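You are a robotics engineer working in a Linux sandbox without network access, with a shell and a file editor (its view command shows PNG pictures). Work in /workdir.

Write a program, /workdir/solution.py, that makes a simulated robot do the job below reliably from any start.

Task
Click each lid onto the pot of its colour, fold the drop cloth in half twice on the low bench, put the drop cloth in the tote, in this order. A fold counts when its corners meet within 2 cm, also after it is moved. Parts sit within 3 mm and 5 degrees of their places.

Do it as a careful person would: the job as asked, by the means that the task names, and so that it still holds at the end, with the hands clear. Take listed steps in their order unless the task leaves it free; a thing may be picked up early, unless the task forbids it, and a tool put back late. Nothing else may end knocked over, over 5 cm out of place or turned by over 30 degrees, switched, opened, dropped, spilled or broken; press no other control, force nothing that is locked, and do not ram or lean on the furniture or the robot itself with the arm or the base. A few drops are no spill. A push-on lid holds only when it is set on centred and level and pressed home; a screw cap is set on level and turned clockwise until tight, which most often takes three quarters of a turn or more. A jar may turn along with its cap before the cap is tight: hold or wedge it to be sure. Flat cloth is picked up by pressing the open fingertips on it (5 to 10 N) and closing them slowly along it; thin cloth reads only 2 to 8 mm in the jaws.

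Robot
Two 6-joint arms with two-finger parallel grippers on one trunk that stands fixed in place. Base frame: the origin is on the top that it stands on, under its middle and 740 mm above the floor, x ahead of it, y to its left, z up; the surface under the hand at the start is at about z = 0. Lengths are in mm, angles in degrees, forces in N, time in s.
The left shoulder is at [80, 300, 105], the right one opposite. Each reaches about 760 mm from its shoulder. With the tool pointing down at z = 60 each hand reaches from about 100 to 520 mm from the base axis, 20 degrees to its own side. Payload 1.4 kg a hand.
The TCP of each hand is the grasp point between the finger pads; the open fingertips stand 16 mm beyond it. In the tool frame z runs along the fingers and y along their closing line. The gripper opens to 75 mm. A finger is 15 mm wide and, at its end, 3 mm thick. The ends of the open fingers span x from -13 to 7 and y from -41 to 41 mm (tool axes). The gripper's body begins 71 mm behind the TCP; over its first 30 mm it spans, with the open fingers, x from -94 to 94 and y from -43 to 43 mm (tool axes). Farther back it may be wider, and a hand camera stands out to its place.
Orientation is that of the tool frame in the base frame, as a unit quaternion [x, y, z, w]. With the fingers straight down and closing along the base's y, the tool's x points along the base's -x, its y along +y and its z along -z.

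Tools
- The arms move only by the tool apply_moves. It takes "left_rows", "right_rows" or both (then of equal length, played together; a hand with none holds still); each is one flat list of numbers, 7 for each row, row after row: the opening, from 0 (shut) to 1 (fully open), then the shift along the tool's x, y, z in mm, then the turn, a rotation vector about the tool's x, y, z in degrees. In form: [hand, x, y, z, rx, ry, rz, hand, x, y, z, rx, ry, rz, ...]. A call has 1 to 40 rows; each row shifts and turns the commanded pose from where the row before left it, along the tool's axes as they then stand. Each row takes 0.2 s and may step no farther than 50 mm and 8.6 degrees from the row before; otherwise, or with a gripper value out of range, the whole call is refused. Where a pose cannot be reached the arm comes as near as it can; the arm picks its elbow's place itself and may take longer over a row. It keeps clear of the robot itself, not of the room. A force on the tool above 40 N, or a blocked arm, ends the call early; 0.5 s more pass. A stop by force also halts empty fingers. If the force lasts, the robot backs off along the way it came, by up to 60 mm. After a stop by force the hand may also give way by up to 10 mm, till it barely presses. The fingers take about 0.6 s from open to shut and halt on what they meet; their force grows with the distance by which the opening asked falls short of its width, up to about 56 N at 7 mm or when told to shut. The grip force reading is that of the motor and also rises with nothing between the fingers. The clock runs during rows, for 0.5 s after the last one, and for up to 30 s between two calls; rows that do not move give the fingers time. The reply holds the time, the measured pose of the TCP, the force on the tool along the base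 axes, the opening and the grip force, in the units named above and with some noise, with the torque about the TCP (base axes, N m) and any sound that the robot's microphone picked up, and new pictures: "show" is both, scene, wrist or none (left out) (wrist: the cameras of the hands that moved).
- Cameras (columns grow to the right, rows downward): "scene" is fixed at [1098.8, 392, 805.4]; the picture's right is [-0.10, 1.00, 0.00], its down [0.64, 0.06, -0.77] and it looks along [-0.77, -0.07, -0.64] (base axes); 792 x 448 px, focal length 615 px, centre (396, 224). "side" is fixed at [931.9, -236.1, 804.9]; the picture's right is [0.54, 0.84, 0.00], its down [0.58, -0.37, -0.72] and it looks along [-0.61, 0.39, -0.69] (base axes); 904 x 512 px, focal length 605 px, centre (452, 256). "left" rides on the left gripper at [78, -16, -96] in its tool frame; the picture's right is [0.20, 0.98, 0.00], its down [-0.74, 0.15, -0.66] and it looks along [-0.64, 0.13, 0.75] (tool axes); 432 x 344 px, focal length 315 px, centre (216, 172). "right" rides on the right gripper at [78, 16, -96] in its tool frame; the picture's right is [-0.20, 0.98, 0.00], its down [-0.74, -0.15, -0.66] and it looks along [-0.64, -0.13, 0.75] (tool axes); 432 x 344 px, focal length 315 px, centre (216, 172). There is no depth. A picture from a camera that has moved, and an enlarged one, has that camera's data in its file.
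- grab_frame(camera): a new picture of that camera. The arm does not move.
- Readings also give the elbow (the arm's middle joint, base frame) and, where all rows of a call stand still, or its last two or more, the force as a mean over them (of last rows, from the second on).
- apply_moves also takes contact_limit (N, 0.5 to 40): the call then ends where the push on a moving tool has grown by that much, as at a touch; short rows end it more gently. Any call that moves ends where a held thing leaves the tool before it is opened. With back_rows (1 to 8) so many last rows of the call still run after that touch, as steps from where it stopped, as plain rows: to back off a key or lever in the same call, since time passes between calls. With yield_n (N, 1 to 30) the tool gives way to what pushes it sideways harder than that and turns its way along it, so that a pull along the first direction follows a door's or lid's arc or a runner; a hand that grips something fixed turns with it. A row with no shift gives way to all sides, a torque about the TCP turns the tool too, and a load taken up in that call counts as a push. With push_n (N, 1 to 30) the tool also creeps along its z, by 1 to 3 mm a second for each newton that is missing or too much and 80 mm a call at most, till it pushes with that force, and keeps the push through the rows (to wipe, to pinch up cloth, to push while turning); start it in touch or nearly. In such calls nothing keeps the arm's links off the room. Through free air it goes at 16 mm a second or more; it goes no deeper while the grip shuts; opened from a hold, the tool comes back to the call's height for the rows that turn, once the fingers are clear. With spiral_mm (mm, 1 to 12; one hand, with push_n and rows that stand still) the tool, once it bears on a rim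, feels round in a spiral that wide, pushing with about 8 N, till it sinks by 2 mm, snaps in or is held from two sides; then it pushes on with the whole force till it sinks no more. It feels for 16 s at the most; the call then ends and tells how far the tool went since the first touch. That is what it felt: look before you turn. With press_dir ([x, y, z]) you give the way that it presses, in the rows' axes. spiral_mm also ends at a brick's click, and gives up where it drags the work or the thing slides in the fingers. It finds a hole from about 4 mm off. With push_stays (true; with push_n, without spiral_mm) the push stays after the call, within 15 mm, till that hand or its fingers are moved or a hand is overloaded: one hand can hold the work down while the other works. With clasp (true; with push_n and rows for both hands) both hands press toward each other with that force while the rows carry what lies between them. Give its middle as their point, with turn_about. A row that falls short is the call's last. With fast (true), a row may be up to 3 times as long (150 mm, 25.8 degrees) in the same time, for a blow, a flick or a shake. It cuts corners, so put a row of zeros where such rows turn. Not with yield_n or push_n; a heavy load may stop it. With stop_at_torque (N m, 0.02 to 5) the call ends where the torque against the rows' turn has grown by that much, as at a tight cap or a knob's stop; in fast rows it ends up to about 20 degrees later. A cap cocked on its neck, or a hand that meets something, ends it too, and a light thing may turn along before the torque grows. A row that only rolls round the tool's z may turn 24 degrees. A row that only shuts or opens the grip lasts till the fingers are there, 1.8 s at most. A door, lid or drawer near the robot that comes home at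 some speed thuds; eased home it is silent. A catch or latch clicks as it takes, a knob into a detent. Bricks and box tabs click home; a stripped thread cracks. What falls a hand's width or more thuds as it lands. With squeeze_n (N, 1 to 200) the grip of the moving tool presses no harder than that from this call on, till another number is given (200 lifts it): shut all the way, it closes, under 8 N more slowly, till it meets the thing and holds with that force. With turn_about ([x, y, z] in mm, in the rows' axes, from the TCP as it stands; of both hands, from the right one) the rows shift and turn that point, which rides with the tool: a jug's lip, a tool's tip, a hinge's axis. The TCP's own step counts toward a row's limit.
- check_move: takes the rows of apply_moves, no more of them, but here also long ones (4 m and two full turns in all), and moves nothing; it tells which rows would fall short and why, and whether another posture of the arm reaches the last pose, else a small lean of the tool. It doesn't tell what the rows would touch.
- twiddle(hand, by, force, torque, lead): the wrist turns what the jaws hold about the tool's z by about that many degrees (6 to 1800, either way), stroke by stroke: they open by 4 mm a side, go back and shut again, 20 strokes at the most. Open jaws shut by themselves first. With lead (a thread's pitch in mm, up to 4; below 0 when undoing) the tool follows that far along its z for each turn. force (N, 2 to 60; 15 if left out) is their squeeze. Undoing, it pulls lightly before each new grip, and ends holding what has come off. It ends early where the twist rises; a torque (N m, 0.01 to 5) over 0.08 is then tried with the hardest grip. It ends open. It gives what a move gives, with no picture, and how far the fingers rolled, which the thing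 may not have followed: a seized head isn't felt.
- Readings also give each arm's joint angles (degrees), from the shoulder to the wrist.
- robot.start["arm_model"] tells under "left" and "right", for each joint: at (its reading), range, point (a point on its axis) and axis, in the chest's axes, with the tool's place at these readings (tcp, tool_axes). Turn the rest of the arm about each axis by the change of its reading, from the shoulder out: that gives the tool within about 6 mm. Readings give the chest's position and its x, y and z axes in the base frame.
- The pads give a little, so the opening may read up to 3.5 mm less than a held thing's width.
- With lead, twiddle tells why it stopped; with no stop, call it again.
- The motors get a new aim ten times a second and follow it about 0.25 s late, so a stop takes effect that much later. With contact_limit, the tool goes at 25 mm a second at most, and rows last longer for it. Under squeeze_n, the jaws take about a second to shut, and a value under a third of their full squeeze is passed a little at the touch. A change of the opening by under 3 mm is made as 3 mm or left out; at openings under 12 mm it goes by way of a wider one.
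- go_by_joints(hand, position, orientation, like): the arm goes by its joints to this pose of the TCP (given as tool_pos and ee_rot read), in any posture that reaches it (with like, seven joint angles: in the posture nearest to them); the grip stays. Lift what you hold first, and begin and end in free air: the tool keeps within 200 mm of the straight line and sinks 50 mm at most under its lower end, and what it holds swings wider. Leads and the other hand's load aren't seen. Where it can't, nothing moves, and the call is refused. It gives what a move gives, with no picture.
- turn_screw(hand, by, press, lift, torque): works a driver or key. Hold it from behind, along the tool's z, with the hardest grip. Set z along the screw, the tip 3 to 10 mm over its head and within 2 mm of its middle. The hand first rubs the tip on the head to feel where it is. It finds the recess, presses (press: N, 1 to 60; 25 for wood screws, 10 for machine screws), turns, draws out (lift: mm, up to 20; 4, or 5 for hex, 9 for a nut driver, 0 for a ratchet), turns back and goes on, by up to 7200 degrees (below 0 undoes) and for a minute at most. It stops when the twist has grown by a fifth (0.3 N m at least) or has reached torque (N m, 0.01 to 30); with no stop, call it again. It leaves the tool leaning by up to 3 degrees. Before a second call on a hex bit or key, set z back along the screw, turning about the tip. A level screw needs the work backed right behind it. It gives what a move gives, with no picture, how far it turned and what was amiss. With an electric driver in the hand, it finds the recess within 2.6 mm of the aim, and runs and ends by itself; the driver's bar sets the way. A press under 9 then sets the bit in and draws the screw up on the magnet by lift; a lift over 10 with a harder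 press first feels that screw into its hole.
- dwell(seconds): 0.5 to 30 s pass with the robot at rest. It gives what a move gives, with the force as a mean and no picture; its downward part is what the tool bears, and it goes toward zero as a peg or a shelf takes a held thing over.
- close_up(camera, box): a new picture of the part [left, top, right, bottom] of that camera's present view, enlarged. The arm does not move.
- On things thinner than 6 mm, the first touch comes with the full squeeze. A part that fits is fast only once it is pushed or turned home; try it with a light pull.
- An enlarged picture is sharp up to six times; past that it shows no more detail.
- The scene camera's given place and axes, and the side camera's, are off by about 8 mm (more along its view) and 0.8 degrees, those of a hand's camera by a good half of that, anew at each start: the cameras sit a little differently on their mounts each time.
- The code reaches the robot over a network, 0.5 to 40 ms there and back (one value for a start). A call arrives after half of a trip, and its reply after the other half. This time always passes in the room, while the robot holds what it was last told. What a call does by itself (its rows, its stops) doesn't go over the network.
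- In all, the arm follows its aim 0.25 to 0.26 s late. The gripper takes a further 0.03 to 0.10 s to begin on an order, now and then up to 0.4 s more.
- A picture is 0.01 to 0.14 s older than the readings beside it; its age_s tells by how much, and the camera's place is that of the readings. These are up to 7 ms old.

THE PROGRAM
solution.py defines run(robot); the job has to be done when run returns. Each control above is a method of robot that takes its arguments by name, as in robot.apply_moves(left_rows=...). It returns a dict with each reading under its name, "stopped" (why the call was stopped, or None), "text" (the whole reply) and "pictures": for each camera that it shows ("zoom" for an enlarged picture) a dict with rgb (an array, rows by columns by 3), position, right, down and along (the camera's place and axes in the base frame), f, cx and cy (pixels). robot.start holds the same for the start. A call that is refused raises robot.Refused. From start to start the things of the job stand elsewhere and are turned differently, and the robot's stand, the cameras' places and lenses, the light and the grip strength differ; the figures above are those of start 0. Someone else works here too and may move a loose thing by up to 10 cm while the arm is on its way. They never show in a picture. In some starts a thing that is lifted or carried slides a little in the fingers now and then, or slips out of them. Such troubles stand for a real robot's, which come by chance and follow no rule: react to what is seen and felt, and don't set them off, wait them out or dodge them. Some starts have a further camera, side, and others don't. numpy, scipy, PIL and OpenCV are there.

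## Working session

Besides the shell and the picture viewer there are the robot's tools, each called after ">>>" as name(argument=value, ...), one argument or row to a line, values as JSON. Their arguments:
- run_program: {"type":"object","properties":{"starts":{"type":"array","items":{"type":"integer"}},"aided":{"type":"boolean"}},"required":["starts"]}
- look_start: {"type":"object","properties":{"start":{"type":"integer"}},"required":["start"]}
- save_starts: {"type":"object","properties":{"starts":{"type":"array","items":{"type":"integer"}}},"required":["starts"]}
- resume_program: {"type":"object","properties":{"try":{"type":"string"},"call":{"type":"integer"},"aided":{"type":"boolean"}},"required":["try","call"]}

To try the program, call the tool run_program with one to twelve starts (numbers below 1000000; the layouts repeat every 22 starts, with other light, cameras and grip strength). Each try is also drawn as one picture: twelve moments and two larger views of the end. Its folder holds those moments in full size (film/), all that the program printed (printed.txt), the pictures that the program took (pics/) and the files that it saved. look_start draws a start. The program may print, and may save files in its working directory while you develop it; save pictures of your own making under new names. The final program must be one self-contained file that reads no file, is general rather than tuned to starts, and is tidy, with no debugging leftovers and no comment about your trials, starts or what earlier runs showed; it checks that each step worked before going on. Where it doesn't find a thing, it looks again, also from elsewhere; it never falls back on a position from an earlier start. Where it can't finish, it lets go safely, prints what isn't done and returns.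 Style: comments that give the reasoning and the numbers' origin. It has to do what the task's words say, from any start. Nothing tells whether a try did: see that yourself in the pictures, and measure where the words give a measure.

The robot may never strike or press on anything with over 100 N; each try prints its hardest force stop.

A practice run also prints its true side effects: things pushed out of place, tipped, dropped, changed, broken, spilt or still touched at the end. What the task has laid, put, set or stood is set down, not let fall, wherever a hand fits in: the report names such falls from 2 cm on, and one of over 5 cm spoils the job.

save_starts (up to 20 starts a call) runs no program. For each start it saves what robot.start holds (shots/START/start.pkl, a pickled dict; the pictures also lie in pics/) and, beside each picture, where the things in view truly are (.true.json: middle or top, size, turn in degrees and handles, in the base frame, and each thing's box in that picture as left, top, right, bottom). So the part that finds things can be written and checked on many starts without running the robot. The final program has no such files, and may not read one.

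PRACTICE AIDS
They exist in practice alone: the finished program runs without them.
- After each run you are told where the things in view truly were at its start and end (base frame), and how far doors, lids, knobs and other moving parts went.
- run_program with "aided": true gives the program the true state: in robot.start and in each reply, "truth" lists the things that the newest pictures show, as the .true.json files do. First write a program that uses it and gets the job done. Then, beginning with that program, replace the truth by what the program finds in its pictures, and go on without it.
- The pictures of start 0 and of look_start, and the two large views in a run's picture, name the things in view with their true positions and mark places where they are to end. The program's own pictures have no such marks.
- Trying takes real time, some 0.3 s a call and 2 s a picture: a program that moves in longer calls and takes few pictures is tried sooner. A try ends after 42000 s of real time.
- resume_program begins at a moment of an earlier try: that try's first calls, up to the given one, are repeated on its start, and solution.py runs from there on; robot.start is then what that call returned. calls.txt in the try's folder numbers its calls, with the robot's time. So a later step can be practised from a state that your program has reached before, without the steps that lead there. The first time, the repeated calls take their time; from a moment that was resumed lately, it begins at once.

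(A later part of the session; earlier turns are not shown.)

```bash
cd /workdir && cat src/f_hands.py src/g_chart.py
```

```text
# ----------------------------------------------------------------------------
# Handling cloth: where the fingertips go matters, the hand's attitude less
# ----------------------------------------------------------------------------

def posture(arm, tip, wish, seed, rounds=4):
    """Joint angles near the seed that bring the fingertips there, with the tool's axes as
    near to the wish as the joints' ranges let them be."""
    q = seed.copy()
    low, high = arm.ends(9 * DEG)
    high[2] = 45 * DEG  # bent further, the elbow brings the hand too near the arm's foot
    for _ in range(rounds):
        points, axes, tool = arm.chain(q)
        at = points[6] + tool @ TIP
        excess = np.clip(q, low, high) - q
        # Weights in mm per radian: attitude, joint ends, size of the step.
        slopes = np.vstack([np.cross(axes, at - points[:6]).T, 8 * axes.T,
                            np.diag(40.0 * (excess != 0)), 6 * np.eye(6)])
        misfit = np.r_[tip - at, 8 * to_rotvec(wish @ tool.T), 40 * excess, np.zeros(6)]
        step = np.linalg.lstsq(slopes, misfit, rcond=None)[0]
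        q += step / max(1, np.abs(step).max() / (4 * DEG))
    return q


def through(stops, count):
    """So many points on each leg of the way through these stops."""
    return np.vstack([np.linspace(a, b, count + 1)[1:] for a, b in zip(stops, stops[1:])])


def yaw_of(tool):
    """The yaw of tool_axes."""
    return heading(tool[..., 1]) - np.pi / 2


def shortfall(value, wanted, least):
    """A cost that grows as a value falls below what is wanted; endless below the least."""
    return np.where(value < least, np.inf, np.maximum(wanted - value, 0))


class Layer:
    """Cloth that lies anywhere on the bench up to this height."""

    def __init__(self, height):
        self.height = height

    def distance(self, points):
        return points[..., 2] - self.height


class Drape:
    """Cloth that hangs from a hand."""

    def __init__(self, tip):
        self.tip = tip

    def distance(self, points):
        return post_distance(points, self.tip, 45, self.tip[2] - 20)


class Hands(LidFitter):
    # -- planning -------------------------------------------------------------

    def room(self, points):
        """How far these places lie from all that stands on the bench, and from its front edge."""
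        # The board is 310 by 170 mm, and the bench goes on for 80 mm beyond its end. What stands
        # on the board keeps 15 mm from its edge.
        middle, yaw = self.board_pose
        above, points = points[..., 2] > 25, at_height(points, 0)
        gaps = [box_distance(points, middle, yaw, [155, 85, 999]) + 15 * above,
                middle[0] + 230 - points[..., 0], points[..., 0] + 60, norm(points) - 60]
        gaps += [box_distance(points, at_height(arm.base, 0), 0, [45, 105, 999])
                 for arm in self.arms]
        gaps += [norm(points - at_height(lid.place, 0)) - Lid.RADIUS for lid in self.lids.values()]
        if self.tote:
            gaps.append(box_distance(points, self.tote.place, heading(self.tote.axes[:, 0]),
                                     np.r_[Tote.HALF, 999]))
        return np.min(gaps, 0)

    def room_for_fingers(self, places, tools, opening):
        return np.minimum(*(self.room(places + side * (opening / 2 + 4) * tools[..., 1])
                            for side in (-1, 1)))

    def strain_aloft(self, arm, tips):
        """The cost of holding the fingertips at these places (N, 3) in the air."""
        leans = np.arange(0, 121, 12)
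        tools = tool_axes(heading(tips - arm.base)[:, None] + 0 * leans, leans * DEG)
        q = arm.for_tip(tips[:, None], tools)
        cost = shortfall(arm.room_in_joints(q) / DEG, 20, 8) / 2 + leans / 60
        q = q[np.arange(len(q)), cost.argmin(1)]
        return (cost.min(1) + shortfall(self.clearance(arm, q, 0), 45, 15) / 10
                + shortfall(norm((tips - arm.base)[:, :2]), 270, 205) / 20)

    def strain_at_bench(self, arm, places, yaws, spread=30, both_ways=False, least_lean=-20,
                        opening=50, alone=False):
        """For each place the cost and the tool axes of the easiest way to touch it, facing
        within so many degrees of its yaw (or, both ways, of the opposite one)."""
        places, yaws = np.atleast_2d(places), np.atleast_1d(yaws)
        single = len(places) == 1
        off, back, lean = grid(np.arange(-spread, spread + 1, 5 if single else 15),
                               np.arange(1 + both_ways),
                               np.arange(least_lean, 41, 5 if single else 10))
        tools = tool_axes(yaws[:, None] + (off + 180 * back) * DEG, lean * DEG + 0 * yaws[:, None])
        q = np.array([arm.for_tip(places[:, None] + up * UP, tools) for up in (0, 45)])
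        cost = shortfall(arm.room_in_joints(q).min(0) / DEG, 14, 4)
        cost += np.abs(lean - 8) / 8 + np.abs(off) / 5 + 4 * back
        cost += shortfall(self.room_for_fingers(places[:, None], tools, opening), 25, 10) / 3
        rows, best = np.arange(len(places))[:, None], np.argsort(cost)[:, :150 if single else 5]
        q, cost = q[:, rows, best], cost[rows, best]
        cost += shortfall(self.clearance(arm, q[0], opening, touch=30), 25, 4) / 3
        if single and not alone:
            cost += shortfall(self.gap_between(arm, q).min(0), 35, 8) / 3
        return cost.min(1), tools[rows[:, 0], best[rows[:, 0], cost.argmin(1)]]

    def plan_touch(self, arm, place, yaw, **options):
        cost, tools = self.strain_at_bench(arm, place, yaw, **options)
        if np.isinf(cost[0]):
            raise Trouble(f"the cloth lies out of the {arm.name} hand's reach")
        return tools[0]

    # -- moving ---------------------------------------------------------------

    def tip_path(self, arm, tips, wish=None):
        """A joint path along these fingertip places. The attitude goes over to a new wish,
        and as the hand rises to fingers that point outward, which reach highest."""
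        # The wrist cannot hold the hand up right in front of its own foot.
        out = (tips - arm.base) * [1, 1, 0]
        tips = tips + unit(out) * np.maximum(np.minimum(215, 120 + tips[:, 2] / 2) - norm(out), 0)[:, None]
        old, arm.wish = arm.wish, arm.wish if wish is None else wish
        lows = pose_line((UP, old), (UP, arm.wish), len(tips) + 1)[1][1:]
        highs = tool_axes(heading(tips - arm.base), 70 * DEG + 0 * tips[:, 2])
        share = np.clip((tips[:, 2:] - 130) / 380, 0, 1)
        path = [arm.q]
        for tip, axes in zip(tips, lows @ from_rotvec(to_rotvec(lows.swapaxes(1, 2) @ highs) * share)):
            path.append(posture(arm, tip, axes, path[-1]))
        place, tool = arm.forward(np.array(path[1:]))
        if norm(place + tool @ TIP - tips).max() > 15:
            raise Trouble(f"the {arm.name} arm cannot reach")

    def carry(self, ways, wishes=None, speed=150.0, rest=0, ease=(2, 3)):
        """Moves these arms' fingertips together through their stops."""
        paths = {arm: self.tip_path(arm, through([arm.tip, *stops], max(4, 48 // len(stops))),
                                    (wishes or {}).get(arm)) for arm, stops in ways.items()}
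        arm = next(iter(paths))
        note('carry', {a.name: ways[a][-1] for a in ways}, 'gap', self.gap_between(arm, paths[arm], paths.get(self.other(arm))).min(), 'clear', [int(self.clearance(a, paths[a], touch=60).min()) for a in paths])
        if not self.follow(paths, speed, rest, ease):
            raise Trouble(f"the cloth was not carried through: {self.stop}")

    def among(self, cloth, move):
        """Makes a free move that also keeps off the cloth."""
        things, self.things = self.things, self.things + cloth
        try:
            return move()
        finally:
            self.things = things

    def look_at(self, arm, target, yaw, cloth, distance=270):
        """A picture of a place from about that far, as steep as can be, facing about this way;
        None if the camera cannot get there."""
        off, lean, far = grid(np.arange(-90, 91, 15), np.arange(-25, 46, 10),
                              np.arange(220, 461, 40))
        tools, mount = tool_axes(yaw + off * DEG, lean * DEG), self.mounts[arm]
        sight = tools @ (mount.ray(mount.size * [0.5, 0.28]) @ mount.tool)
        q = arm.inverse(target - far[:, None] * sight - tools @ mount.mount[0], tools)
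        cost = np.abs(off) / 12 + np.abs(far - distance) / 30 + 12 * (1 + sight[:, 2])
        cost += shortfall(arm.room_in_joints(q) / DEG, 12, 4)

        def go():
            free = np.flatnonzero(self.is_free(arm, q, 20))
            for k in free[np.argsort(cost[free])][:8]:
                path = self.route(arm, q[k])
                if path is not None and self.follow({arm: path}, 260):
                    return self.hand_shot(arm)
            return None

        return self.among(cloth, go)

    def squeeze_on(self, arm, place, tool, force=7.0):
        """From just above: presses the open fingertips on the cloth and shuts them slowly."""
        self.straight(arm, place + 7 * UP - tool @ TIP, tool, speed=50, rest=1)
        self.settle(arm, place + 6 * UP, 3, 3)
        self.dip(arm, arm.tip[2] - place[2])
        rest = arm.aim
        self.bear(arm, -force * UP, rest)
        note('pressed', arm.tip - place, self.reply[arm.name + '_force'], 'level', np.arcsin(arm.pose[1][2, 1]) / DEG)
        # The press reads 14 N at most. More means that a finger stands on something.
        if self.reply[arm.name + "_force"][2] > 18:
            self.bear(arm, 0 * UP, rest, 2)
            return False
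        # Under squeeze_n the jaws shut slowly, and then keep squeezing as the cloth gives.
        # Rows that stand quite still would each wait for the fingers.
        stir = np.outer(np.arange(8) % 2, np.eye(6)[5]) * 0.3 * DEG
        if not self.send({arm: arm.aim + stir}, {arm: np.zeros(8)}, squeeze_n=50):
            self.bear(arm, -force * UP, rest)
            self.send({arm: [arm.aim] * 2}, squeeze_n=50)
        self.bear(arm, 0 * UP, rest, 2)
        arm.wish = tool
        note('shut', arm.tip - place, arm.opening, arm.squeeze)
        return arm.opening >= 0.6  # empty jaws read 0, a single layer about 1.5 mm


# ----------------------------------------------------------------------------
# Seeing the cloth on the bench
# ----------------------------------------------------------------------------

HEM = 9.0  # a dark stitch line runs this far inside each edge


class Corner:
    """A corner of the cloth's outline; inward is the heading of its bisector."""

    def __init__(self, place, inward):
        self.place, self.inward = at_height(place, 1.0), inward
        self.angle = 90 * DEG
        self.straight = 0.0  # the share of the worse edge that lies on a line
        self.hems = np.zeros(2)  # how dark the stitch lines are, right and left

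    def edge(self, side):
        """The way along the right (-1) or left (1) edge, and the way out over it."""
        way = self.inward + side * self.angle / 2
        return along(way), along(way + side * np.pi / 2)

    @property
    def square(self):
        return abs(self.angle - 90 * DEG) < 14 * DEG and self.straight > 0.6

    @property
    def flat(self):
        """Only a true corner that lies about flat shows the stitch line along both edges."""
        return self.hems.min() > 0.012 and 55 < self.angle / DEG < 115 and self.straight > 0.45

    @property
    def likely(self):
        """Worth a closer look; from afar the stitches are faint."""
        return self.flat or self.square and self.hems.min() > 0

    def __repr__(self):
        return 'Corner(%s in %.0f angle %.0f straight %.2f hems %s)' % (self.place[:2], self.inward / DEG, self.angle / DEG, self.straight, self.hems * 100)


class Chart:
    """A square of the bench as seen from above, drawn from one picture."""

    def __init__(self, shot, centre, half, room, step=1.0, z=1.0):
        self.shot, self.step = shot, step
        count = len(np.arange(-half, half + 1, step))
        self.places = square_round(centre, half, step, z).reshape(count, count, 3)
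        # Things up to the pots' and the tote's height may stand in the line of sight.
        way = shot.place - self.places
        self.seen = shot.sees(self.places)
        for up in (0, 30, 62):
            self.seen &= room(self.places + way * up / way[..., 2:]) > 4
        blur = max(0.6, 0.5 * step / shot.mm_per_pixel(centre))
        rgb = cv2.GaussianBlur(shot.rgb.astype(np.float32), (0, 0), blur)
        red, self.light, blue = (np.log(shot.sample(rgb[..., c], self.places) + 6) for c in range(3))
        # Cloth that faces up is about 0.25 paler than the wood. The weight of red is the one
        # at which the warm sun and its shadows cancel.
        self.pale = blue - 0.75 * red
        self.pale -= self.level_of_wood()
        self.cloth = np.clip((self.pale - 0.05) / 0.12, 0, 1) * self.seen

    def level_of_wood(self):
        """A plane through the commonest low values; sheen and lens shade tilt it."""
        if self.seen.sum() < 200:
            return 0.0
        offsets = (self.places - self.places.mean((0, 1)))[..., :2] / 100
        terms = np.dstack([offsets, np.ones(self.seen.shape)])
        level = np.percentile(self.pale[self.seen], 30)
        for _ in range(5):
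            wood = self.seen & (np.abs(self.pale - level) < 0.08)
            a = terms[wood]
            level = terms @ np.linalg.solve(a.T @ a + np.diag([0.03, 0.03, 1e-6]) * (len(a) + 1),
                                            a.T @ self.pale[wood])
        return level

    def at(self, image, points):
        index = (np.asarray(points) - self.places[0, 0]) / self.step
        return map_coordinates(image, [index[..., 0], index[..., 1]], float, order=1)

    def corners(self, near, reach, inward, spread):
        """The corners within reach of a place that face about this way, the best first."""
        rim = cv2.morphologyEx((self.cloth > 0.5).astype(np.uint8), cv2.MORPH_GRADIENT,
                               np.ones((5, 5), np.uint8)) > 0
        rim &= self.seen & (norm((self.places - near)[..., :2]) < reach)
        every = max(1, round(2 / self.step))
        places = self.places[::every, ::every][rim[::every, ::every]]
        headings = inward + np.arange(-spread, spread + DEG, 8 * DEG)
        fits = np.zeros((len(headings), len(places)))
        for fit, way in zip(fits, headings):
            sides = []
            for side in (-1, 1):
                ahead, out = Corner(near, way).edge(side)
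                inner = np.arange(7, 40, 4)[:, None] * ahead - 3.5 * out
                outer = np.arange(-9, 40, 4)[:, None] * ahead + 4 * out
                inside, outside = (self.at(self.cloth, places[:, None] + strip).mean(1)
                                   for strip in (inner, outer))
                unseen = 1 - self.at(self.seen, places[:, None] + outer).mean(1)
                sides.append(inside - outside - 0.6 * unseen)
            fit[:] = np.minimum(*sides)
        found = []
        while fits.size and fits.max() > 0.45 and len(found) < 4:
            way, k = np.unravel_index(fits.argmax(), fits.shape)
            found.append(self.refine(Corner(places[k], headings[way])))
            fits[:, norm(places - places[k]) < 22] = 0
        return sorted(found, key=lambda c: (c.flat, c.square), reverse=True)

    def refine(self, corner):
        """Lays the corner's two edges on the steepest steps from cloth to wood."""
        lengths = np.arange(5, 46, 1.5)
        for reach in (6, 3):
            steps = np.arange(-reach - 2, reach + 2.1, 0.5)
            lines, shares = [], []
            for side in (-1, 1):
                ahead, out = corner.edge(side)
                points = corner.place + lengths[:, None, None] * ahead + steps[:, None] * out
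                pale = self.at(self.pale, points)
                drop = pale[:, :-6] - pale[:, 6:]
                found = steps[3:-3][drop.argmax(1)]
                seen = self.at(self.seen, points).min(1) > 0.9
                sharp = seen & (drop.max(1) > 0.06)
                weights, line = sharp.astype(float), np.zeros(2)
                terms = np.c_[np.ones(len(lengths)), lengths / 25]
                for _ in range(4):
                    weighted = terms.T * weights
                    line = np.linalg.solve(weighted @ terms + 0.02 * np.eye(2), weighted @ found)
                    weights = sharp / (1 + (found - terms @ line) ** 2)
                shares.append((weights > 0.35).sum() / max(seen.sum(), 14))
                lines.append((corner.place + line[0] * out, unit(ahead + line[1] / 25 * out)))
            (a, right), (b, left) = lines
            shift = np.linalg.solve(np.c_[right[:2], -left[:2]], (b - a)[:2])[0]
            corner.place, corner.inward = a + shift * right, heading(right + left)
            corner.angle, corner.straight = np.arccos(right @ left), min(shares)
        for k, side in enumerate((-1, 1)):
            corner.hems[k] = self.stitches(corner, side, HEM + np.arange(-2, 2.1, 0.5)).max()
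        return corner

    def stitches(self, corner, side, insets):
        """How much darker than their two sides lines at these insets from an edge are."""
        ahead, out = corner.edge(side)
        points = (corner.place + np.arange(12, 46, 1.5)[:, None, None] * ahead
                  - insets[:, None] * out)
        apart = max(2.0, 2.2 * self.shot.mm_per_pixel(corner.place)) * out
        middle, *sides = (self.at(self.light, points + k * apart) for k in (0, -1, 1))
        seen = self.at(self.seen, points).min(1) > 0.9
        if seen.sum() < 6:
            return 0 * insets
        return np.median((np.minimum(*sides) - middle)[seen], axis=0)

    def top_corner(self, corner, reach=45):
        """Where layers lie on each other at this corner: the place of the top one's corner, or
        None. Its stitch lines make the innermost dark angle."""
        apart = max(2.0, 2.2 * self.shot.mm_per_pixel(corner.place))
        apexes = square_round(corner.place + HEM * np.sqrt(2) * along(corner.inward), reach, 1.0, 1.0)
        headings = corner.inward + np.arange(-18, 19, 3) * DEG
        fits = []
        for way in headings:
            sides = []
            for side in (-1, 1):
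                ahead, out = Corner(corner.place, way).edge(side)
                middle, *flanks = (self.at(self.light, self.places + k * apart * out) for k in (0, -1, 1))
                darkness = (np.minimum(*flanks) - middle) * self.seen
                line = apexes[:, None] + np.arange(2, 34, 2.0)[:, None] * ahead
                sides.append(np.percentile(self.at(darkness, line), 30, axis=1))
            fits.append(np.minimum(*sides))
        fits = np.array(fits)
        way, k = np.nonzero(fits > max(0.012, 0.4 * fits.max()))
        if not len(k):
            return None
        inner = apexes[k] @ along(corner.inward)
        best = np.where(inner > inner.max() - 4, fits[way, k], 0).argmax()
        note('top', fits.max() * 100, fits[way[best], k[best]] * 100, (headings[way[best]] - corner.inward) / DEG)
        return apexes[k[best]] - HEM * np.sqrt(2) * along(headings[way[best]])

    def disc(self, radius):
        return cv2.getStructuringElement(cv2.MORPH_ELLIPSE, (2 * round(radius / self.step) + 1,) * 2)

    def silhouette(self):
        """Where crumpled cloth hides the wood, and where that can be told. Its shaded sides
        are not pale, but sharp edges enclose them. The wood's grain runs along y."""
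        smooth = cv2.GaussianBlur(self.pale, (0, 0), 1.5 / self.step)
        slope_x, slope_y = np.gradient(smooth, self.step)
        slope = np.hypot(0.5 * slope_x, slope_y)
        sure = cv2.erode(self.seen.astype(np.uint8), self.disc(5)) > 0
        grain = np.median(slope[sure]) if sure.any() else 0
        mask = sure & ((slope > max(0.012, 5 * grain)) | (smooth > 0.13))
        mask = cv2.morphologyEx(mask.astype(np.uint8), cv2.MORPH_CLOSE, self.disc(6))
        mask = cv2.erode(binary_fill_holes(mask).astype(np.uint8), self.disc(2))
        return cv2.morphologyEx(mask, cv2.MORPH_OPEN, self.disc(4)), sure


def cloth_places(charts):
    """The largest patch that most of these charts show as cloth. What stands high above the
    bench falls on other places in each view, and is voted out."""
    masks, sure = np.array([chart.silhouette() for chart in charts]).swapaxes(0, 1)
    cloth = (masks & sure).sum(0) > 0.6 * sure.sum(0)
    labels = cv2.connectedComponents(cv2.dilate(cloth.astype(np.uint8), charts[0].disc(8)))[1]
    largest = np.bincount(labels[cloth], minlength=1).argmax()
    return charts[0].places[cloth & (labels == largest)]
```

```bash
cd /workdir && cat src/b_motion.py
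```

```text
# ----------------------------------------------------------------------------
# Moving the arms
# ----------------------------------------------------------------------------

ROW_SHIFT, ROW_TURN = 49.0, 8.4 * DEG  # just under what apply_moves allows


def joint_line(q0, q1):
    steps = int(np.abs(q1 - q0).max() / (1.5 * DEG)) + 2
    return np.linspace(q0, q1, steps)


def pose_line(pose0, pose1, steps=None):
    """Places and tool axes on the straight way between two poses."""
    (p0, r0), (p1, r1) = pose0, pose1
    rotvec = to_rotvec(r0.T @ r1)
    steps = steps or int(max(norm(p1 - p0) / 5, norm(rotvec) / (1.5 * DEG))) + 2
    t = np.linspace(0, 1, steps)[:, None]
    return p0 + (p1 - p0) * t, r0 @ from_rotvec(rotvec * t)


def box_distance(points, centre, yaw, half):
    local = np.abs((points - centre) @ turn(2, yaw)) - half
    return norm(np.maximum(local, 0)) + np.minimum(local.max(-1), 0)


def post_distance(points, centre, radius, top):
    """Distance to an upright cylinder that stands on the bench."""
    out = norm(points[..., :2] - centre[:2]) - radius
    up = points[..., 2] - top
    return np.hypot(np.maximum(out, 0), np.maximum(up, 0)) + np.minimum(np.maximum(out, up), 0)


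class Mover:
    """Plays paths of true joint angles, and knows what the arms may run into."""

    def __init__(self, robot):
        self.robot = robot
        self.reply = robot.start
        self.left, self.right = Arm("left", robot.start), Arm("right", robot.start)
        self.arms = (self.left, self.right)
        self.things = []  # each has a method distance(points)
        self.sounds = ""
        self.stop = None  # why the last move was cut short

    def other(self, arm):
        return self.right if arm is self.left else self.left

    # -- clearance ------------------------------------------------------------

    def clearance(self, arm, q, opening=None, ignore=(), touch=0.0):
        """The arm's least gap to the things, the bench and the robot's fixed parts. The
        fingertips' gap to the bench counts as wider by touch."""
        q = np.nan_to_num(q)
        centres, radii = arm.bulk(q, opening)
        gap = centres[..., 2] + touch * (radii < 6)
        for thing in self.things:
            if thing not in ignore:
                gap = np.minimum(gap, thing.distance(centres))
        # The trunk is a post on a foot. A higher bench with bottles stands behind it. The
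        # radii include the 25 mm or so by which check_move keeps off the robot's own parts.
        origin = np.zeros(3)
        gap = np.minimum(gap, post_distance(centres, origin, 85, 115))
        gap = np.minimum(gap, post_distance(centres, origin, 50, 1500))
        gap = np.minimum(gap, centres[..., 0] + 140)
        gap = np.minimum(gap, post_distance(centres, self.other(arm).base, 75, 170))
        own = post_distance(centres[..., LINK_SPHERES:, :], arm.base, 78, 170)
        upper = norm(centres[..., LINK_SPHERES:, None, :] - centres[..., None, 1:4, :])
        own = np.minimum(own, upper.min(-1) - 62)
        # The two spheres at the shoulder never leave the arm's own foot.
        return np.minimum((gap - radii)[..., 2:].min(-1), (own - radii[LINK_SPHERES:]).min(-1))

    def gap_between(self, arm, q, q_other=None):
        """The least gap between this arm at q and the other one."""
        other = self.other(arm)
        a, ra = arm.bulk(np.nan_to_num(q))
        b, rb = other.bulk(other.q if q_other is None else np.nan_to_num(q_other))
        keep = (ra > 8) | (ra < 2)  # the fingers' middles add nothing here
        d = norm(a[..., keep, None, :] - b[..., None, keep, :]) - ra[keep, None] - rb[keep]
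        return d.min((-1, -2)) - 30  # the robot refuses to bring its arms nearer

    def is_free(self, arm, q, gap=15.0, **options):
        q = np.asarray(q)
        free = np.atleast_1d(arm.room_in_joints(q) > 2.5 * DEG)
        q = np.atleast_2d(q)
        if free.any():
            free[free] = self.clearance(arm, q[free], **options) > gap
        if free.any():
            free[free] = self.gap_between(arm, q[free]) > 15
        return free

    # -- playing rows ---------------------------------------------------------

    def send(self, aims, grips=None, **options):
        """Takes each arm's aims, one a row. False if the robot stopped on the way."""
        count = len(next(iter(aims.values())))
        poses = {arm: arm.forward(np.vstack([arm.aim, aims[arm]])) for arm in aims}
        rows = {arm: [] for arm in aims}
        stride = 3 if options.get("fast") else 1
        for k in range(count):
            steps = {arm: (p[k + 1] - p[k], to_rotvec(r[k].T @ r[k + 1]))
                     for arm, (p, r) in poses.items()}
            parts = int(max(max(norm(shift) / ROW_SHIFT, norm(rotvec) / ROW_TURN)
                            for shift, rotvec in steps.values()) / stride) + 1
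            for arm, (shift, rotvec) in steps.items():
                if grips and arm in grips:
                    arm.grip = float(np.clip(grips[arm][k], 0, 1))
                for i in range(parts):
                    axes = poses[arm][1][k] @ from_rotvec(rotvec * i / parts)
                    rows[arm].append([arm.grip, *(shift @ axes / parts), *(rotvec / parts / DEG)])
        for first in range(0, len(next(iter(rows.values()))), 40):
            try:
                self.take(self.robot.apply_moves(**options, **{
                    arm.name + "_rows": np.round(rows[arm][first:first + 40], 4).ravel().tolist()
                    for arm in rows}))
                short = "out of reach" in self.reply["text"]
                self.stop = self.reply["stopped"] or ("out of reach" if short else None)
            except self.robot.Refused as refusal:
                self.stop = str(refusal)
                note('refused', refusal)
            if self.stop:
                for arm in aims:
                    self.reset_aim(arm)
                return False
        for arm in aims:
            arm.aim = np.array(aims[arm][-1])
        return True

    def reset_aim(self, arm):
        """After a stop the robot's own aim is unknown. Going to where the hand is sets it."""
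        try:
            self.take(self.robot.go_by_joints(
                hand=arm.name, position=self.reply[arm.name + "_tool_pos"],
                orientation=self.reply[arm.name + "_ee_rot"]))
        except self.robot.Refused:
            pass
        arm.aim, arm.lead = arm.reading.copy(), np.zeros(6)

    def take(self, reply):
        self.reply = reply
        self.sounds += " ".join(line for line in reply["text"].split("\n") if "heard" in line)
        for arm in self.arms:
            arm.read(reply)

    def follow(self, paths, speed=180.0, rest=0, ease=(2, 3)):
        """Plays paths of true joint angles (of equal length) together, at this speed of
        the TCP in mm/s, easing in and out over so many rows. Each joint's aim leads by its
        friction."""
        cost = 0
        for arm, path in paths.items():
            if arm.room_in_joints(path).min() < min(arm.room_in_joints(arm.q), 0) - 0.5 * DEG:
                raise Trouble(f"the {arm.name} arm cannot reach")
            place, tool = arm.forward(path)
            angle = norm(to_rotvec(np.swapaxes(tool[:-1], 1, 2) @ tool[1:]))
            angle = np.maximum(angle, np.abs(np.diff(path, axis=0)).max(1) / 1.5)
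            cost = np.maximum(cost, np.maximum(norm(np.diff(place, axis=0)) / (0.2 * speed),
                                               angle / (DEG * np.clip(speed / 25, 3, 7.5))))
        cost = np.r_[0, np.cumsum(cost + 1e-9)]
        rows = np.arange(1, int(cost[-1] + sum(ease) / 2) + 1)
        pace = np.minimum(1, np.minimum(rows / ease[0], rows[::-1] / ease[1]))
        marks = np.cumsum(pace) / pace.sum() * cost[-1]
        aims = {}
        for arm, path in paths.items():
            wanted = arm.read_angles(np.stack([np.interp(marks, cost, j) for j in path.T], 1))
            trail = arm.friction(wanted)
            trail[:, 0] += BACKLASH
            now = arm.reading - [arm.slack, 0, 0, 0, 0, 0]
            # What friction does not explain of the present lag is sag; it holds nearby.
            sag = np.clip(arm.aim - arm.reading - arm.lead, -1.5 * DEG, 1.5 * DEG)
            leads = []
            for step, most in zip(np.diff(np.vstack([now, wanted]), axis=0), trail):
                # The lead builds up over the first half degree of a joint's travel.
                arm.lead = np.clip(arm.lead + 4 * step, -most, most)
                arm.slack = np.clip(arm.slack + 4 * step[0], -BACKLASH, BACKLASH)
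                leads.append(arm.lead)
            fade = np.exp(-norm(wanted - now) / (40 * DEG))[:, None]
            aims[arm] = np.clip(wanted + leads + sag * fade, arm.low, arm.high)
            aims[arm] = np.vstack([aims[arm]] + [aims[arm][-1]] * rest)
        return self.send(aims)

    def wait(self, arm, rows=2):
        return self.send({arm: [arm.aim] * rows})

    def set_jaws(self, openings, rows=1):
        """Brings the jaws of these arms to these widths in so many rows."""
        grips = {arm: np.linspace(arm.grip, width / JAW, rows + 1)[1:]
                 for arm, width in openings.items()}
        return self.send({arm: [arm.aim] * rows for arm in openings}, grips)

    def straight(self, arm, place, tool=None, speed=120.0, rest=0):
        pose = arm.pose
        line = pose_line(pose, (place, pose[1] if tool is None else tool))
        return self.follow({arm: arm.inverse(*line)}, speed, rest)

    def nudge(self, arm, shift):
        """A small, exact shift of the fingertips by the three big joints. A joint that turns
        back must first wind its spring through the friction; that is done in parts, so that
        it does not overshoot."""
        step = np.linalg.solve(arm.jacobian(arm.q, arm.tip)[:, :3], shift)
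        step[np.abs(step) < 0.04 * DEG] = 0
        way, most = np.sign(step), arm.friction(arm.q)[:3] + [BACKLASH, 0, 0]
        wound = way * arm.lead[:3] / most
        lead = np.where(way == 0, arm.lead[:3], way * most * np.clip(wound + 0.25, 0.25, 1))
        start, before = arm.aim, arm.reading
        aim = start + np.r_[0.9 * step + lead - arm.lead[:3], 0, 0, 0]
        played = self.send({arm: [start + (aim - start) * t for t in (0.5, 0.85, 1, 1)]})
        moved = (arm.reading - before)[:3]
        slack = np.clip(arm.slack + moved[0], -BACKLASH, BACKLASH)
        moved[0] -= slack - arm.slack
        arm.slack = slack
        arm.lead[:3] = np.where(way * moved > 0.05 * DEG, way * most,
                                np.clip(lead + 0.9 * step, -most, most))
        return played

    def settle(self, arm, tip, tolerance=1.5, tries=4):
        for _ in range(tries):
            error = tip - arm.tip
            pushing = norm(self.reply[arm.name + "_force"]) > 12
            if norm(error) < tolerance or pushing or not self.nudge(arm, error):
                break

    def bear(self, arm, force, rest_aim, rows=3):
        """Winds the joints' springs so that the fingertips push with just this force. A
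        plain shift of the soft arm into the work would also drag it sideways."""
        aim = rest_aim + arm.jacobian(arm.q, arm.tip).T @ force / STIFFNESS
        return self.send({arm: np.linspace(arm.aim, aim, rows + 1)[1:]})

    # -- free travel ----------------------------------------------------------

    def route(self, arm, goal):
        """A clear path to the goal: the straight one in the joints, or over postures
        with the hand raised and drawn in."""
        start = arm.q

        def wide_enough(gaps, way):
            """25 mm, or near an end of the way as much as is there."""
            ends = np.minimum(gaps[0] + 0.1 * way, max(gaps[-1], 4) + 0.1 * (way[-1] - way))
            return np.all(gaps > np.minimum(25, ends - 4))

        def raised(q, shoulder, elbow):
            pitch = min(-8 * DEG, q[1:4].sum() - (shoulder + elbow) * DEG)
            return np.r_[q[0], shoulder * DEG, elbow * DEG, pitch, 0.5 * q[4], q[5]]

        def lifted(q, by):
            return q - np.array([0, by, by, -by / 2, 0, 0]) * DEG

        options = [[]]
        for by in (6, 12, 20):
            options += [[lifted((start + goal) / 2, by)], [lifted(start, by), lifted(goal, by)]]
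        for posture in ((0, -15), (-20, 0), (-35, 15)):
            high = [raised(start, *posture), raised(goal, *posture)]
            options += [high, [lifted(start, 8), *high, lifted(goal, 8)]]
        for vias in options:
            stops = [start, *(np.clip(via, *arm.ends(6 * DEG)) for via in vias), goal]
            path = np.vstack([joint_line(a, b) for a, b in zip(stops, stops[1:])])
            way = np.r_[0, np.cumsum(norm(np.diff(arm.forward(path)[0], axis=0)))]
            if (wide_enough(self.clearance(arm, path), way)
                    and wide_enough(self.gap_between(arm, path), way)):
                return path
        return None

    def travel(self, arm, goal, speed=240.0, rest=0):
        for _ in range(2):
            path = self.route(arm, goal)
            if path is None:
                raise Trouble(f"no clear way for the {arm.name} arm")
            if self.follow({arm: path}, speed, rest):
                return
        raise Trouble(f"the {arm.name} arm was stopped: {self.stop}")
```

```bash
cd /workdir && cp -r src bak/src_043b && python3 - <<'EOF'
from sub import *
sub('f_hands.py','''    def room(self, points):
        """How far these places lie from all that stands on the bench, and from its front edge."""
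        # The board is 310 by 170 mm, and the bench goes on for 80 mm beyond its end. What stands
        # on the board keeps 15 mm from its edge.
        middle, yaw = self.board_pose
''','''    def from_front(self, points):
        """How far these places lie from the bench's front edge, 230 mm beyond the board's middle."""
        return self.board_pose[0][0] + 230 - points[..., 0]

    def room(self, points):
        """How far these places lie from all that stands on the bench, and from its front edge."""
        # The board is 310 by 170 mm. What stands on it keeps 15 mm from its edge.
        middle, yaw = self.board_pose
''')
sub('f_hands.py','middle[0] + 230 - points[..., 0], points','self.from_front(points), points')
sub('h_spread.py','''                + np.abs(ahead - 110 - 0.5 * arm.tip[2]) / 25
''','''                + np.abs(ahead - 110 - 0.5 * arm.tip[2]) / 25
                + shortfall(self.from_front(places), 60, -np.inf) / 8
''')
sub('h_spread.py','''            return (clear + sum(shortfall(f(FLAP_WAY[0][0], at)[:, 0], 190, 110) for at in line)) / 8
''','''            return (clear + sum(shortfall(f(FLAP_WAY[0][0], at)[:, 0], 190, 110)
                                + shortfall(self.from_front(f(200, at)), 50, -np.inf) / 4 for at in line)) / 8
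''')
EOF
python3 build.py exp/_x.py && cat dev/pl3.py && python3 dev/pl3.py 2>&1 | tail -60
```

```text
from pl import *
from lib import *
import types
for run in ['043_start0','043_start15','043_start19','043_start13','043_start1','043_start2']:
    m=state(run,lib.Folder);print('==',run,m.board_pose[0],m.tote.place)
    def regrip(taker,holds,inward,wanted):
        try: f=m.plan_flap(taker,holds,inward)
        except Trouble as e: print('   FAIL',e);return
        out=[]
        for a,(ac,up) in holds.items():
            class A: pass
            tip=f(125,ac,max(up-108,50));T=type(a).tip;type(a).tip=property(lambda s:tip)
            out.append((a is taker,f(-100,ac,up+32),tip,m.way_to_rest(a,f,ac)[-1]));type(a).tip=T
        print('     ',[(int(t),*map(str,o)) for t,*o in out])
    m.regrip=regrip
    for a in m.arms: a.hold=types.SimpleNamespace(fit=0,yaw=0)
    for name,f in [('near diag',lambda:m.take_flap(m.near,560,False)),('near 430',lambda:m.take_flap(m.near,430,False)),('far diag',lambda:m.take_flap(m.far,560,False)),('near long',lambda:m.take_flap(m.near,445,True)),('far long',lambda:m.take_flap(m.far,445,True)),('near low',lambda:m.take_lower_corner(m.near,300)),('far low',lambda:m.take_lower_corner(m.far,300)),('fold',lambda:m.plan_fold(SHORT, LONG, [(m.near, 0, 0, 45, NARROW), (m.far, HALF_LONG, 0, 135, NARROW)]))]:
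        print(name,end=' ');t=time.time()
        try: f()
        except Trouble as e: print('FAIL',e)
      [(0, '[189.  73. 212.]', '[410.  34.  72.]', '[425.  31.  50.]'), (1, '[258. 468. 268.]', '[480. 429. 128.]', '[534. 419.  50.]')]
far diag frame [410.  -2.   0.] 10.0 cost 12.700973698417547
      [(0, '[268. 225. 209.]', '[490. 264.  69.]', '[505. 267.  50.]'), (1, '[ 356. -270.  392.]', '[ 577. -231.  252.]', '[ 572. -232.  105.]')]
near long frame [310. 238.   0.] 0.0 cost 4.45
      [(0, '[210. 129. 332.]', '[435. 129. 192.]', '[510. 129.  50.]'), (1, '[210. 524. 475.]', '[435. 524. 335.]', '[530. 524. 105.]')]
far long frame [330.  -2.   0.] 20.0 cost 6.732185952014432
      [(0, '[199.  66. 332.]', '[410. 143. 192.]', '[481. 169.  50.]'), (1, '[ 334. -304.  475.]', '[ 545. -228.  335.]', '[ 540. -229.  105.]')]
near low frame [430. 238.   0.] -29.999999999999996 cost 7.112444930019102
      [(1, '[343. 288. 501.]', '[538. 176. 361.]', '[534. 178.  50.]'), (0, '[201.  41. 501.]', '[396. -71. 361.]', '[ 530. -149.  105.]')]
far low frame [290.  58.   0.] -20.0 cost 7.311852790990285
      [(1, '[196.  92. 501.]', '[407.  15. 361.]', '[534. -31.  50.]'), (0, '[294. 360. 501.]', '[505. 283. 361.]', '[519. 278.  50.]')]
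fold frame [210.  18.   0.] -20.0 cost 26.817875332718234
== 043_start13 [413. -83.   0.] [457. 678.  -0.]
near diag frame [310. 206.   0.] 0.0 cost 3.0500000000000003
      [(0, '[210.   0. 257.]', '[435.   0. 117.]', '[470.   0. 105.]'), (1, '[210. 530. 331.]', '[435. 530. 191.]', '[510. 482.  50.]')]
near 430 frame [350. 326.   0.] -10.0 cost 2.45
      [(0, '[209. 101. 212.]', '[430.  62.  72.]', '[445.  60.  50.]'), (1, '[278. 496. 268.]', '[500. 457. 128.]', '[554. 448.  50.]')]
far diag frame [350. 126.   0.] -10.0 cost 14.05694086125047
      [(0, '[295. 388. 209.]', '[516. 349.  69.]', '[531. 347.  50.]'), (1, '[ 207. -107.  392.]', '[ 429. -146.  252.]', '[ 542. -166.  105.]')]
near long frame [310. 186.   0.] -10.0 cost 4.2582408998413595
      [(0, '[193.  96. 332.]', '[414.  57. 192.]', '[449.  51.  50.]'), (1, '[261. 485. 475.]', '[483. 446. 335.]', '[576. 429.  50.]')]
far long frame [330.  86.   0.] 29.999999999999996 cost 12.148910743598336
      [(0, '[189. 131. 332.]', '[384. 243. 192.]', '[449. 281.  50.]'), (1, '[ 386. -211.  475.]', '[581. -98. 335.]', '[ 577. -101.  105.]')]
near low frame [310. 106.   0.] 20.0 cost 5.332120225245738
      [(1, '[216.  72. 501.]', '[427. 149. 361.]', '[573. 202.  50.]'), (0, '[ 314. -196.  501.]', '[ 525. -119.  361.]', '[ 577. -100.  105.]')]
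far low frame [290. 126.   0.] -20.0 cost 10.236869769500608
      [(1, '[196. 161. 501.]', '[407.  84. 361.]', '[572.  24. 105.]'), (0, '[294. 428. 501.]', '[505. 352. 361.]', '[575. 326.  50.]')]
fold frame [190. 166.   0.] -29.999999999999996 cost 18.82746846297873
== 043_start1 [ 464. -485.    0.] [487. 262.   0.]
near diag frame [ 330. -135.    0.] 10.0 cost 3.0500000000000003
      [(0, '[196.  51. 257.]', '[417.  90. 117.]', '[432.  93.  50.]'), (1, '[ 288. -471.  331.]', '[ 509. -432.  191.]', '[ 583. -419.  105.]')]
near 430 frame [ 370. -175.    0.] 20.0 cost 2.45
      [(0, '[192.  23. 212.]', '[403. 100.  72.]', '[399.  98.  50.]'), (1, '[ 329. -354.  268.]', '[ 540. -277.  128.]', '[ 592. -258.   50.]')]
far diag frame [410.  45.   0.] -20.0 cost 7.569912723253772
      [(0, '[ 231. -154.  209.]', '[ 443. -231.   69.]', '[ 457. -236.   50.]'), (1, '[403. 319. 392.]', '[614. 242. 252.]', '[629. 237. 105.]')]
near long frame [ 310. -175.    0.] 10.0 cost 4.25
      [(0, '[193. -84. 332.]', '[414. -45. 192.]', '[488. -32.  50.]'), (1, '[ 261. -473.  475.]', '[ 483. -434.  335.]', '[ 635. -407.  105.]')]
far long frame [330.  45.   0.] -29.999999999999996 cost 4.641927950032366
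      [(0, '[189.   1. 332.]', '[ 384. -112.  192.]', '[ 449. -149.   50.]'), (1, '[386. 343. 475.]', '[581. 230. 335.]', '[629. 203. 105.]')]
near low frame [270. -55.   0.] -40.0 cost 5.25
      [(1, '[193.  10. 501.]', '[ 366. -135.  361.]', '[ 500. -247.   50.]'), (0, '[377. 228. 501.]', '[549.  83. 361.]', '[622.  22.  50.]')]
far low frame [310.  25.   0.] 29.999999999999996 cost 5.25
      [(1, '[223. -25. 501.]', '[418.  88. 361.]', '[570. 175. 105.]'), (0, '[ 366. -271.  501.]', '[ 561. -159.  361.]', '[ 626. -121.   50.]')]
fold frame [230. -95.   0.] 40.0 cost 12.97005007376691
== 043_start2 [ 466. -490.    0.] [468. 245.  -0.]
near diag frame [ 370. -109.    0.] 10.0 cost 3.0500000000000003
      [(0, '[236.  77. 257.]', '[457. 116. 117.]', '[492. 122. 105.]'), (1, '[ 328. -445.  331.]', '[ 549. -406.  191.]', '[ 615. -345.   50.]')]
near 430 frame [ 370. -229.    0.] 20.0 cost 2.45
      [(0, '[192. -31. 212.]', '[403.  46.  72.]', '[417.  51.  50.]'), (1, '[ 329. -408.  268.]', '[ 540. -331.  128.]', '[ 592. -313.   50.]')]
far diag frame [410.  11.   0.] -10.0 cost 6.333645694190968
      [(0, '[ 268. -216.  209.]', '[ 490. -255.   69.]', '[ 505. -257.   50.]'), (1, '[356. 279. 392.]', '[577. 240. 252.]', '[631. 231. 105.]')]
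near long frame [ 330. -109.    0.] 20.0 cost 4.25
      [(0, '[199. -40. 332.]', '[410.  37. 192.]', '[481.  62.  50.]'), (1, '[ 334. -411.  475.]', '[ 545. -334.  335.]', '[ 634. -302.   50.]')]
far long frame [330.  11.   0.] -20.0 cost 4.25
      [(0, '[199. -57. 332.]', '[ 410. -134.  192.]', '[ 481. -160.   50.]'), (1, '[334. 314. 475.]', '[545. 237. 335.]', '[634. 204. 105.]')]
near low frame [ 370. -149.    0.] 0.0 cost 5.2329595255094885
      [(1, '[ 270. -149.  501.]', '[ 495. -149.  361.]', '[ 630. -149.   50.]'), (0, '[270. 136. 501.]', '[495. 136. 361.]', '[630. 136. 105.]')]
far low frame [310. -29.   0.] 29.999999999999996 cost 5.25
      [(1, '[223. -79. 501.]', '[418.  34. 361.]', '[552. 111. 105.]'), (0, '[ 366. -325.  501.]', '[ 561. -213.  361.]', '[ 626. -175.   50.]')]
fold frame [250. -69.   0.] 29.999999999999996 cost 11.953988222439477
```

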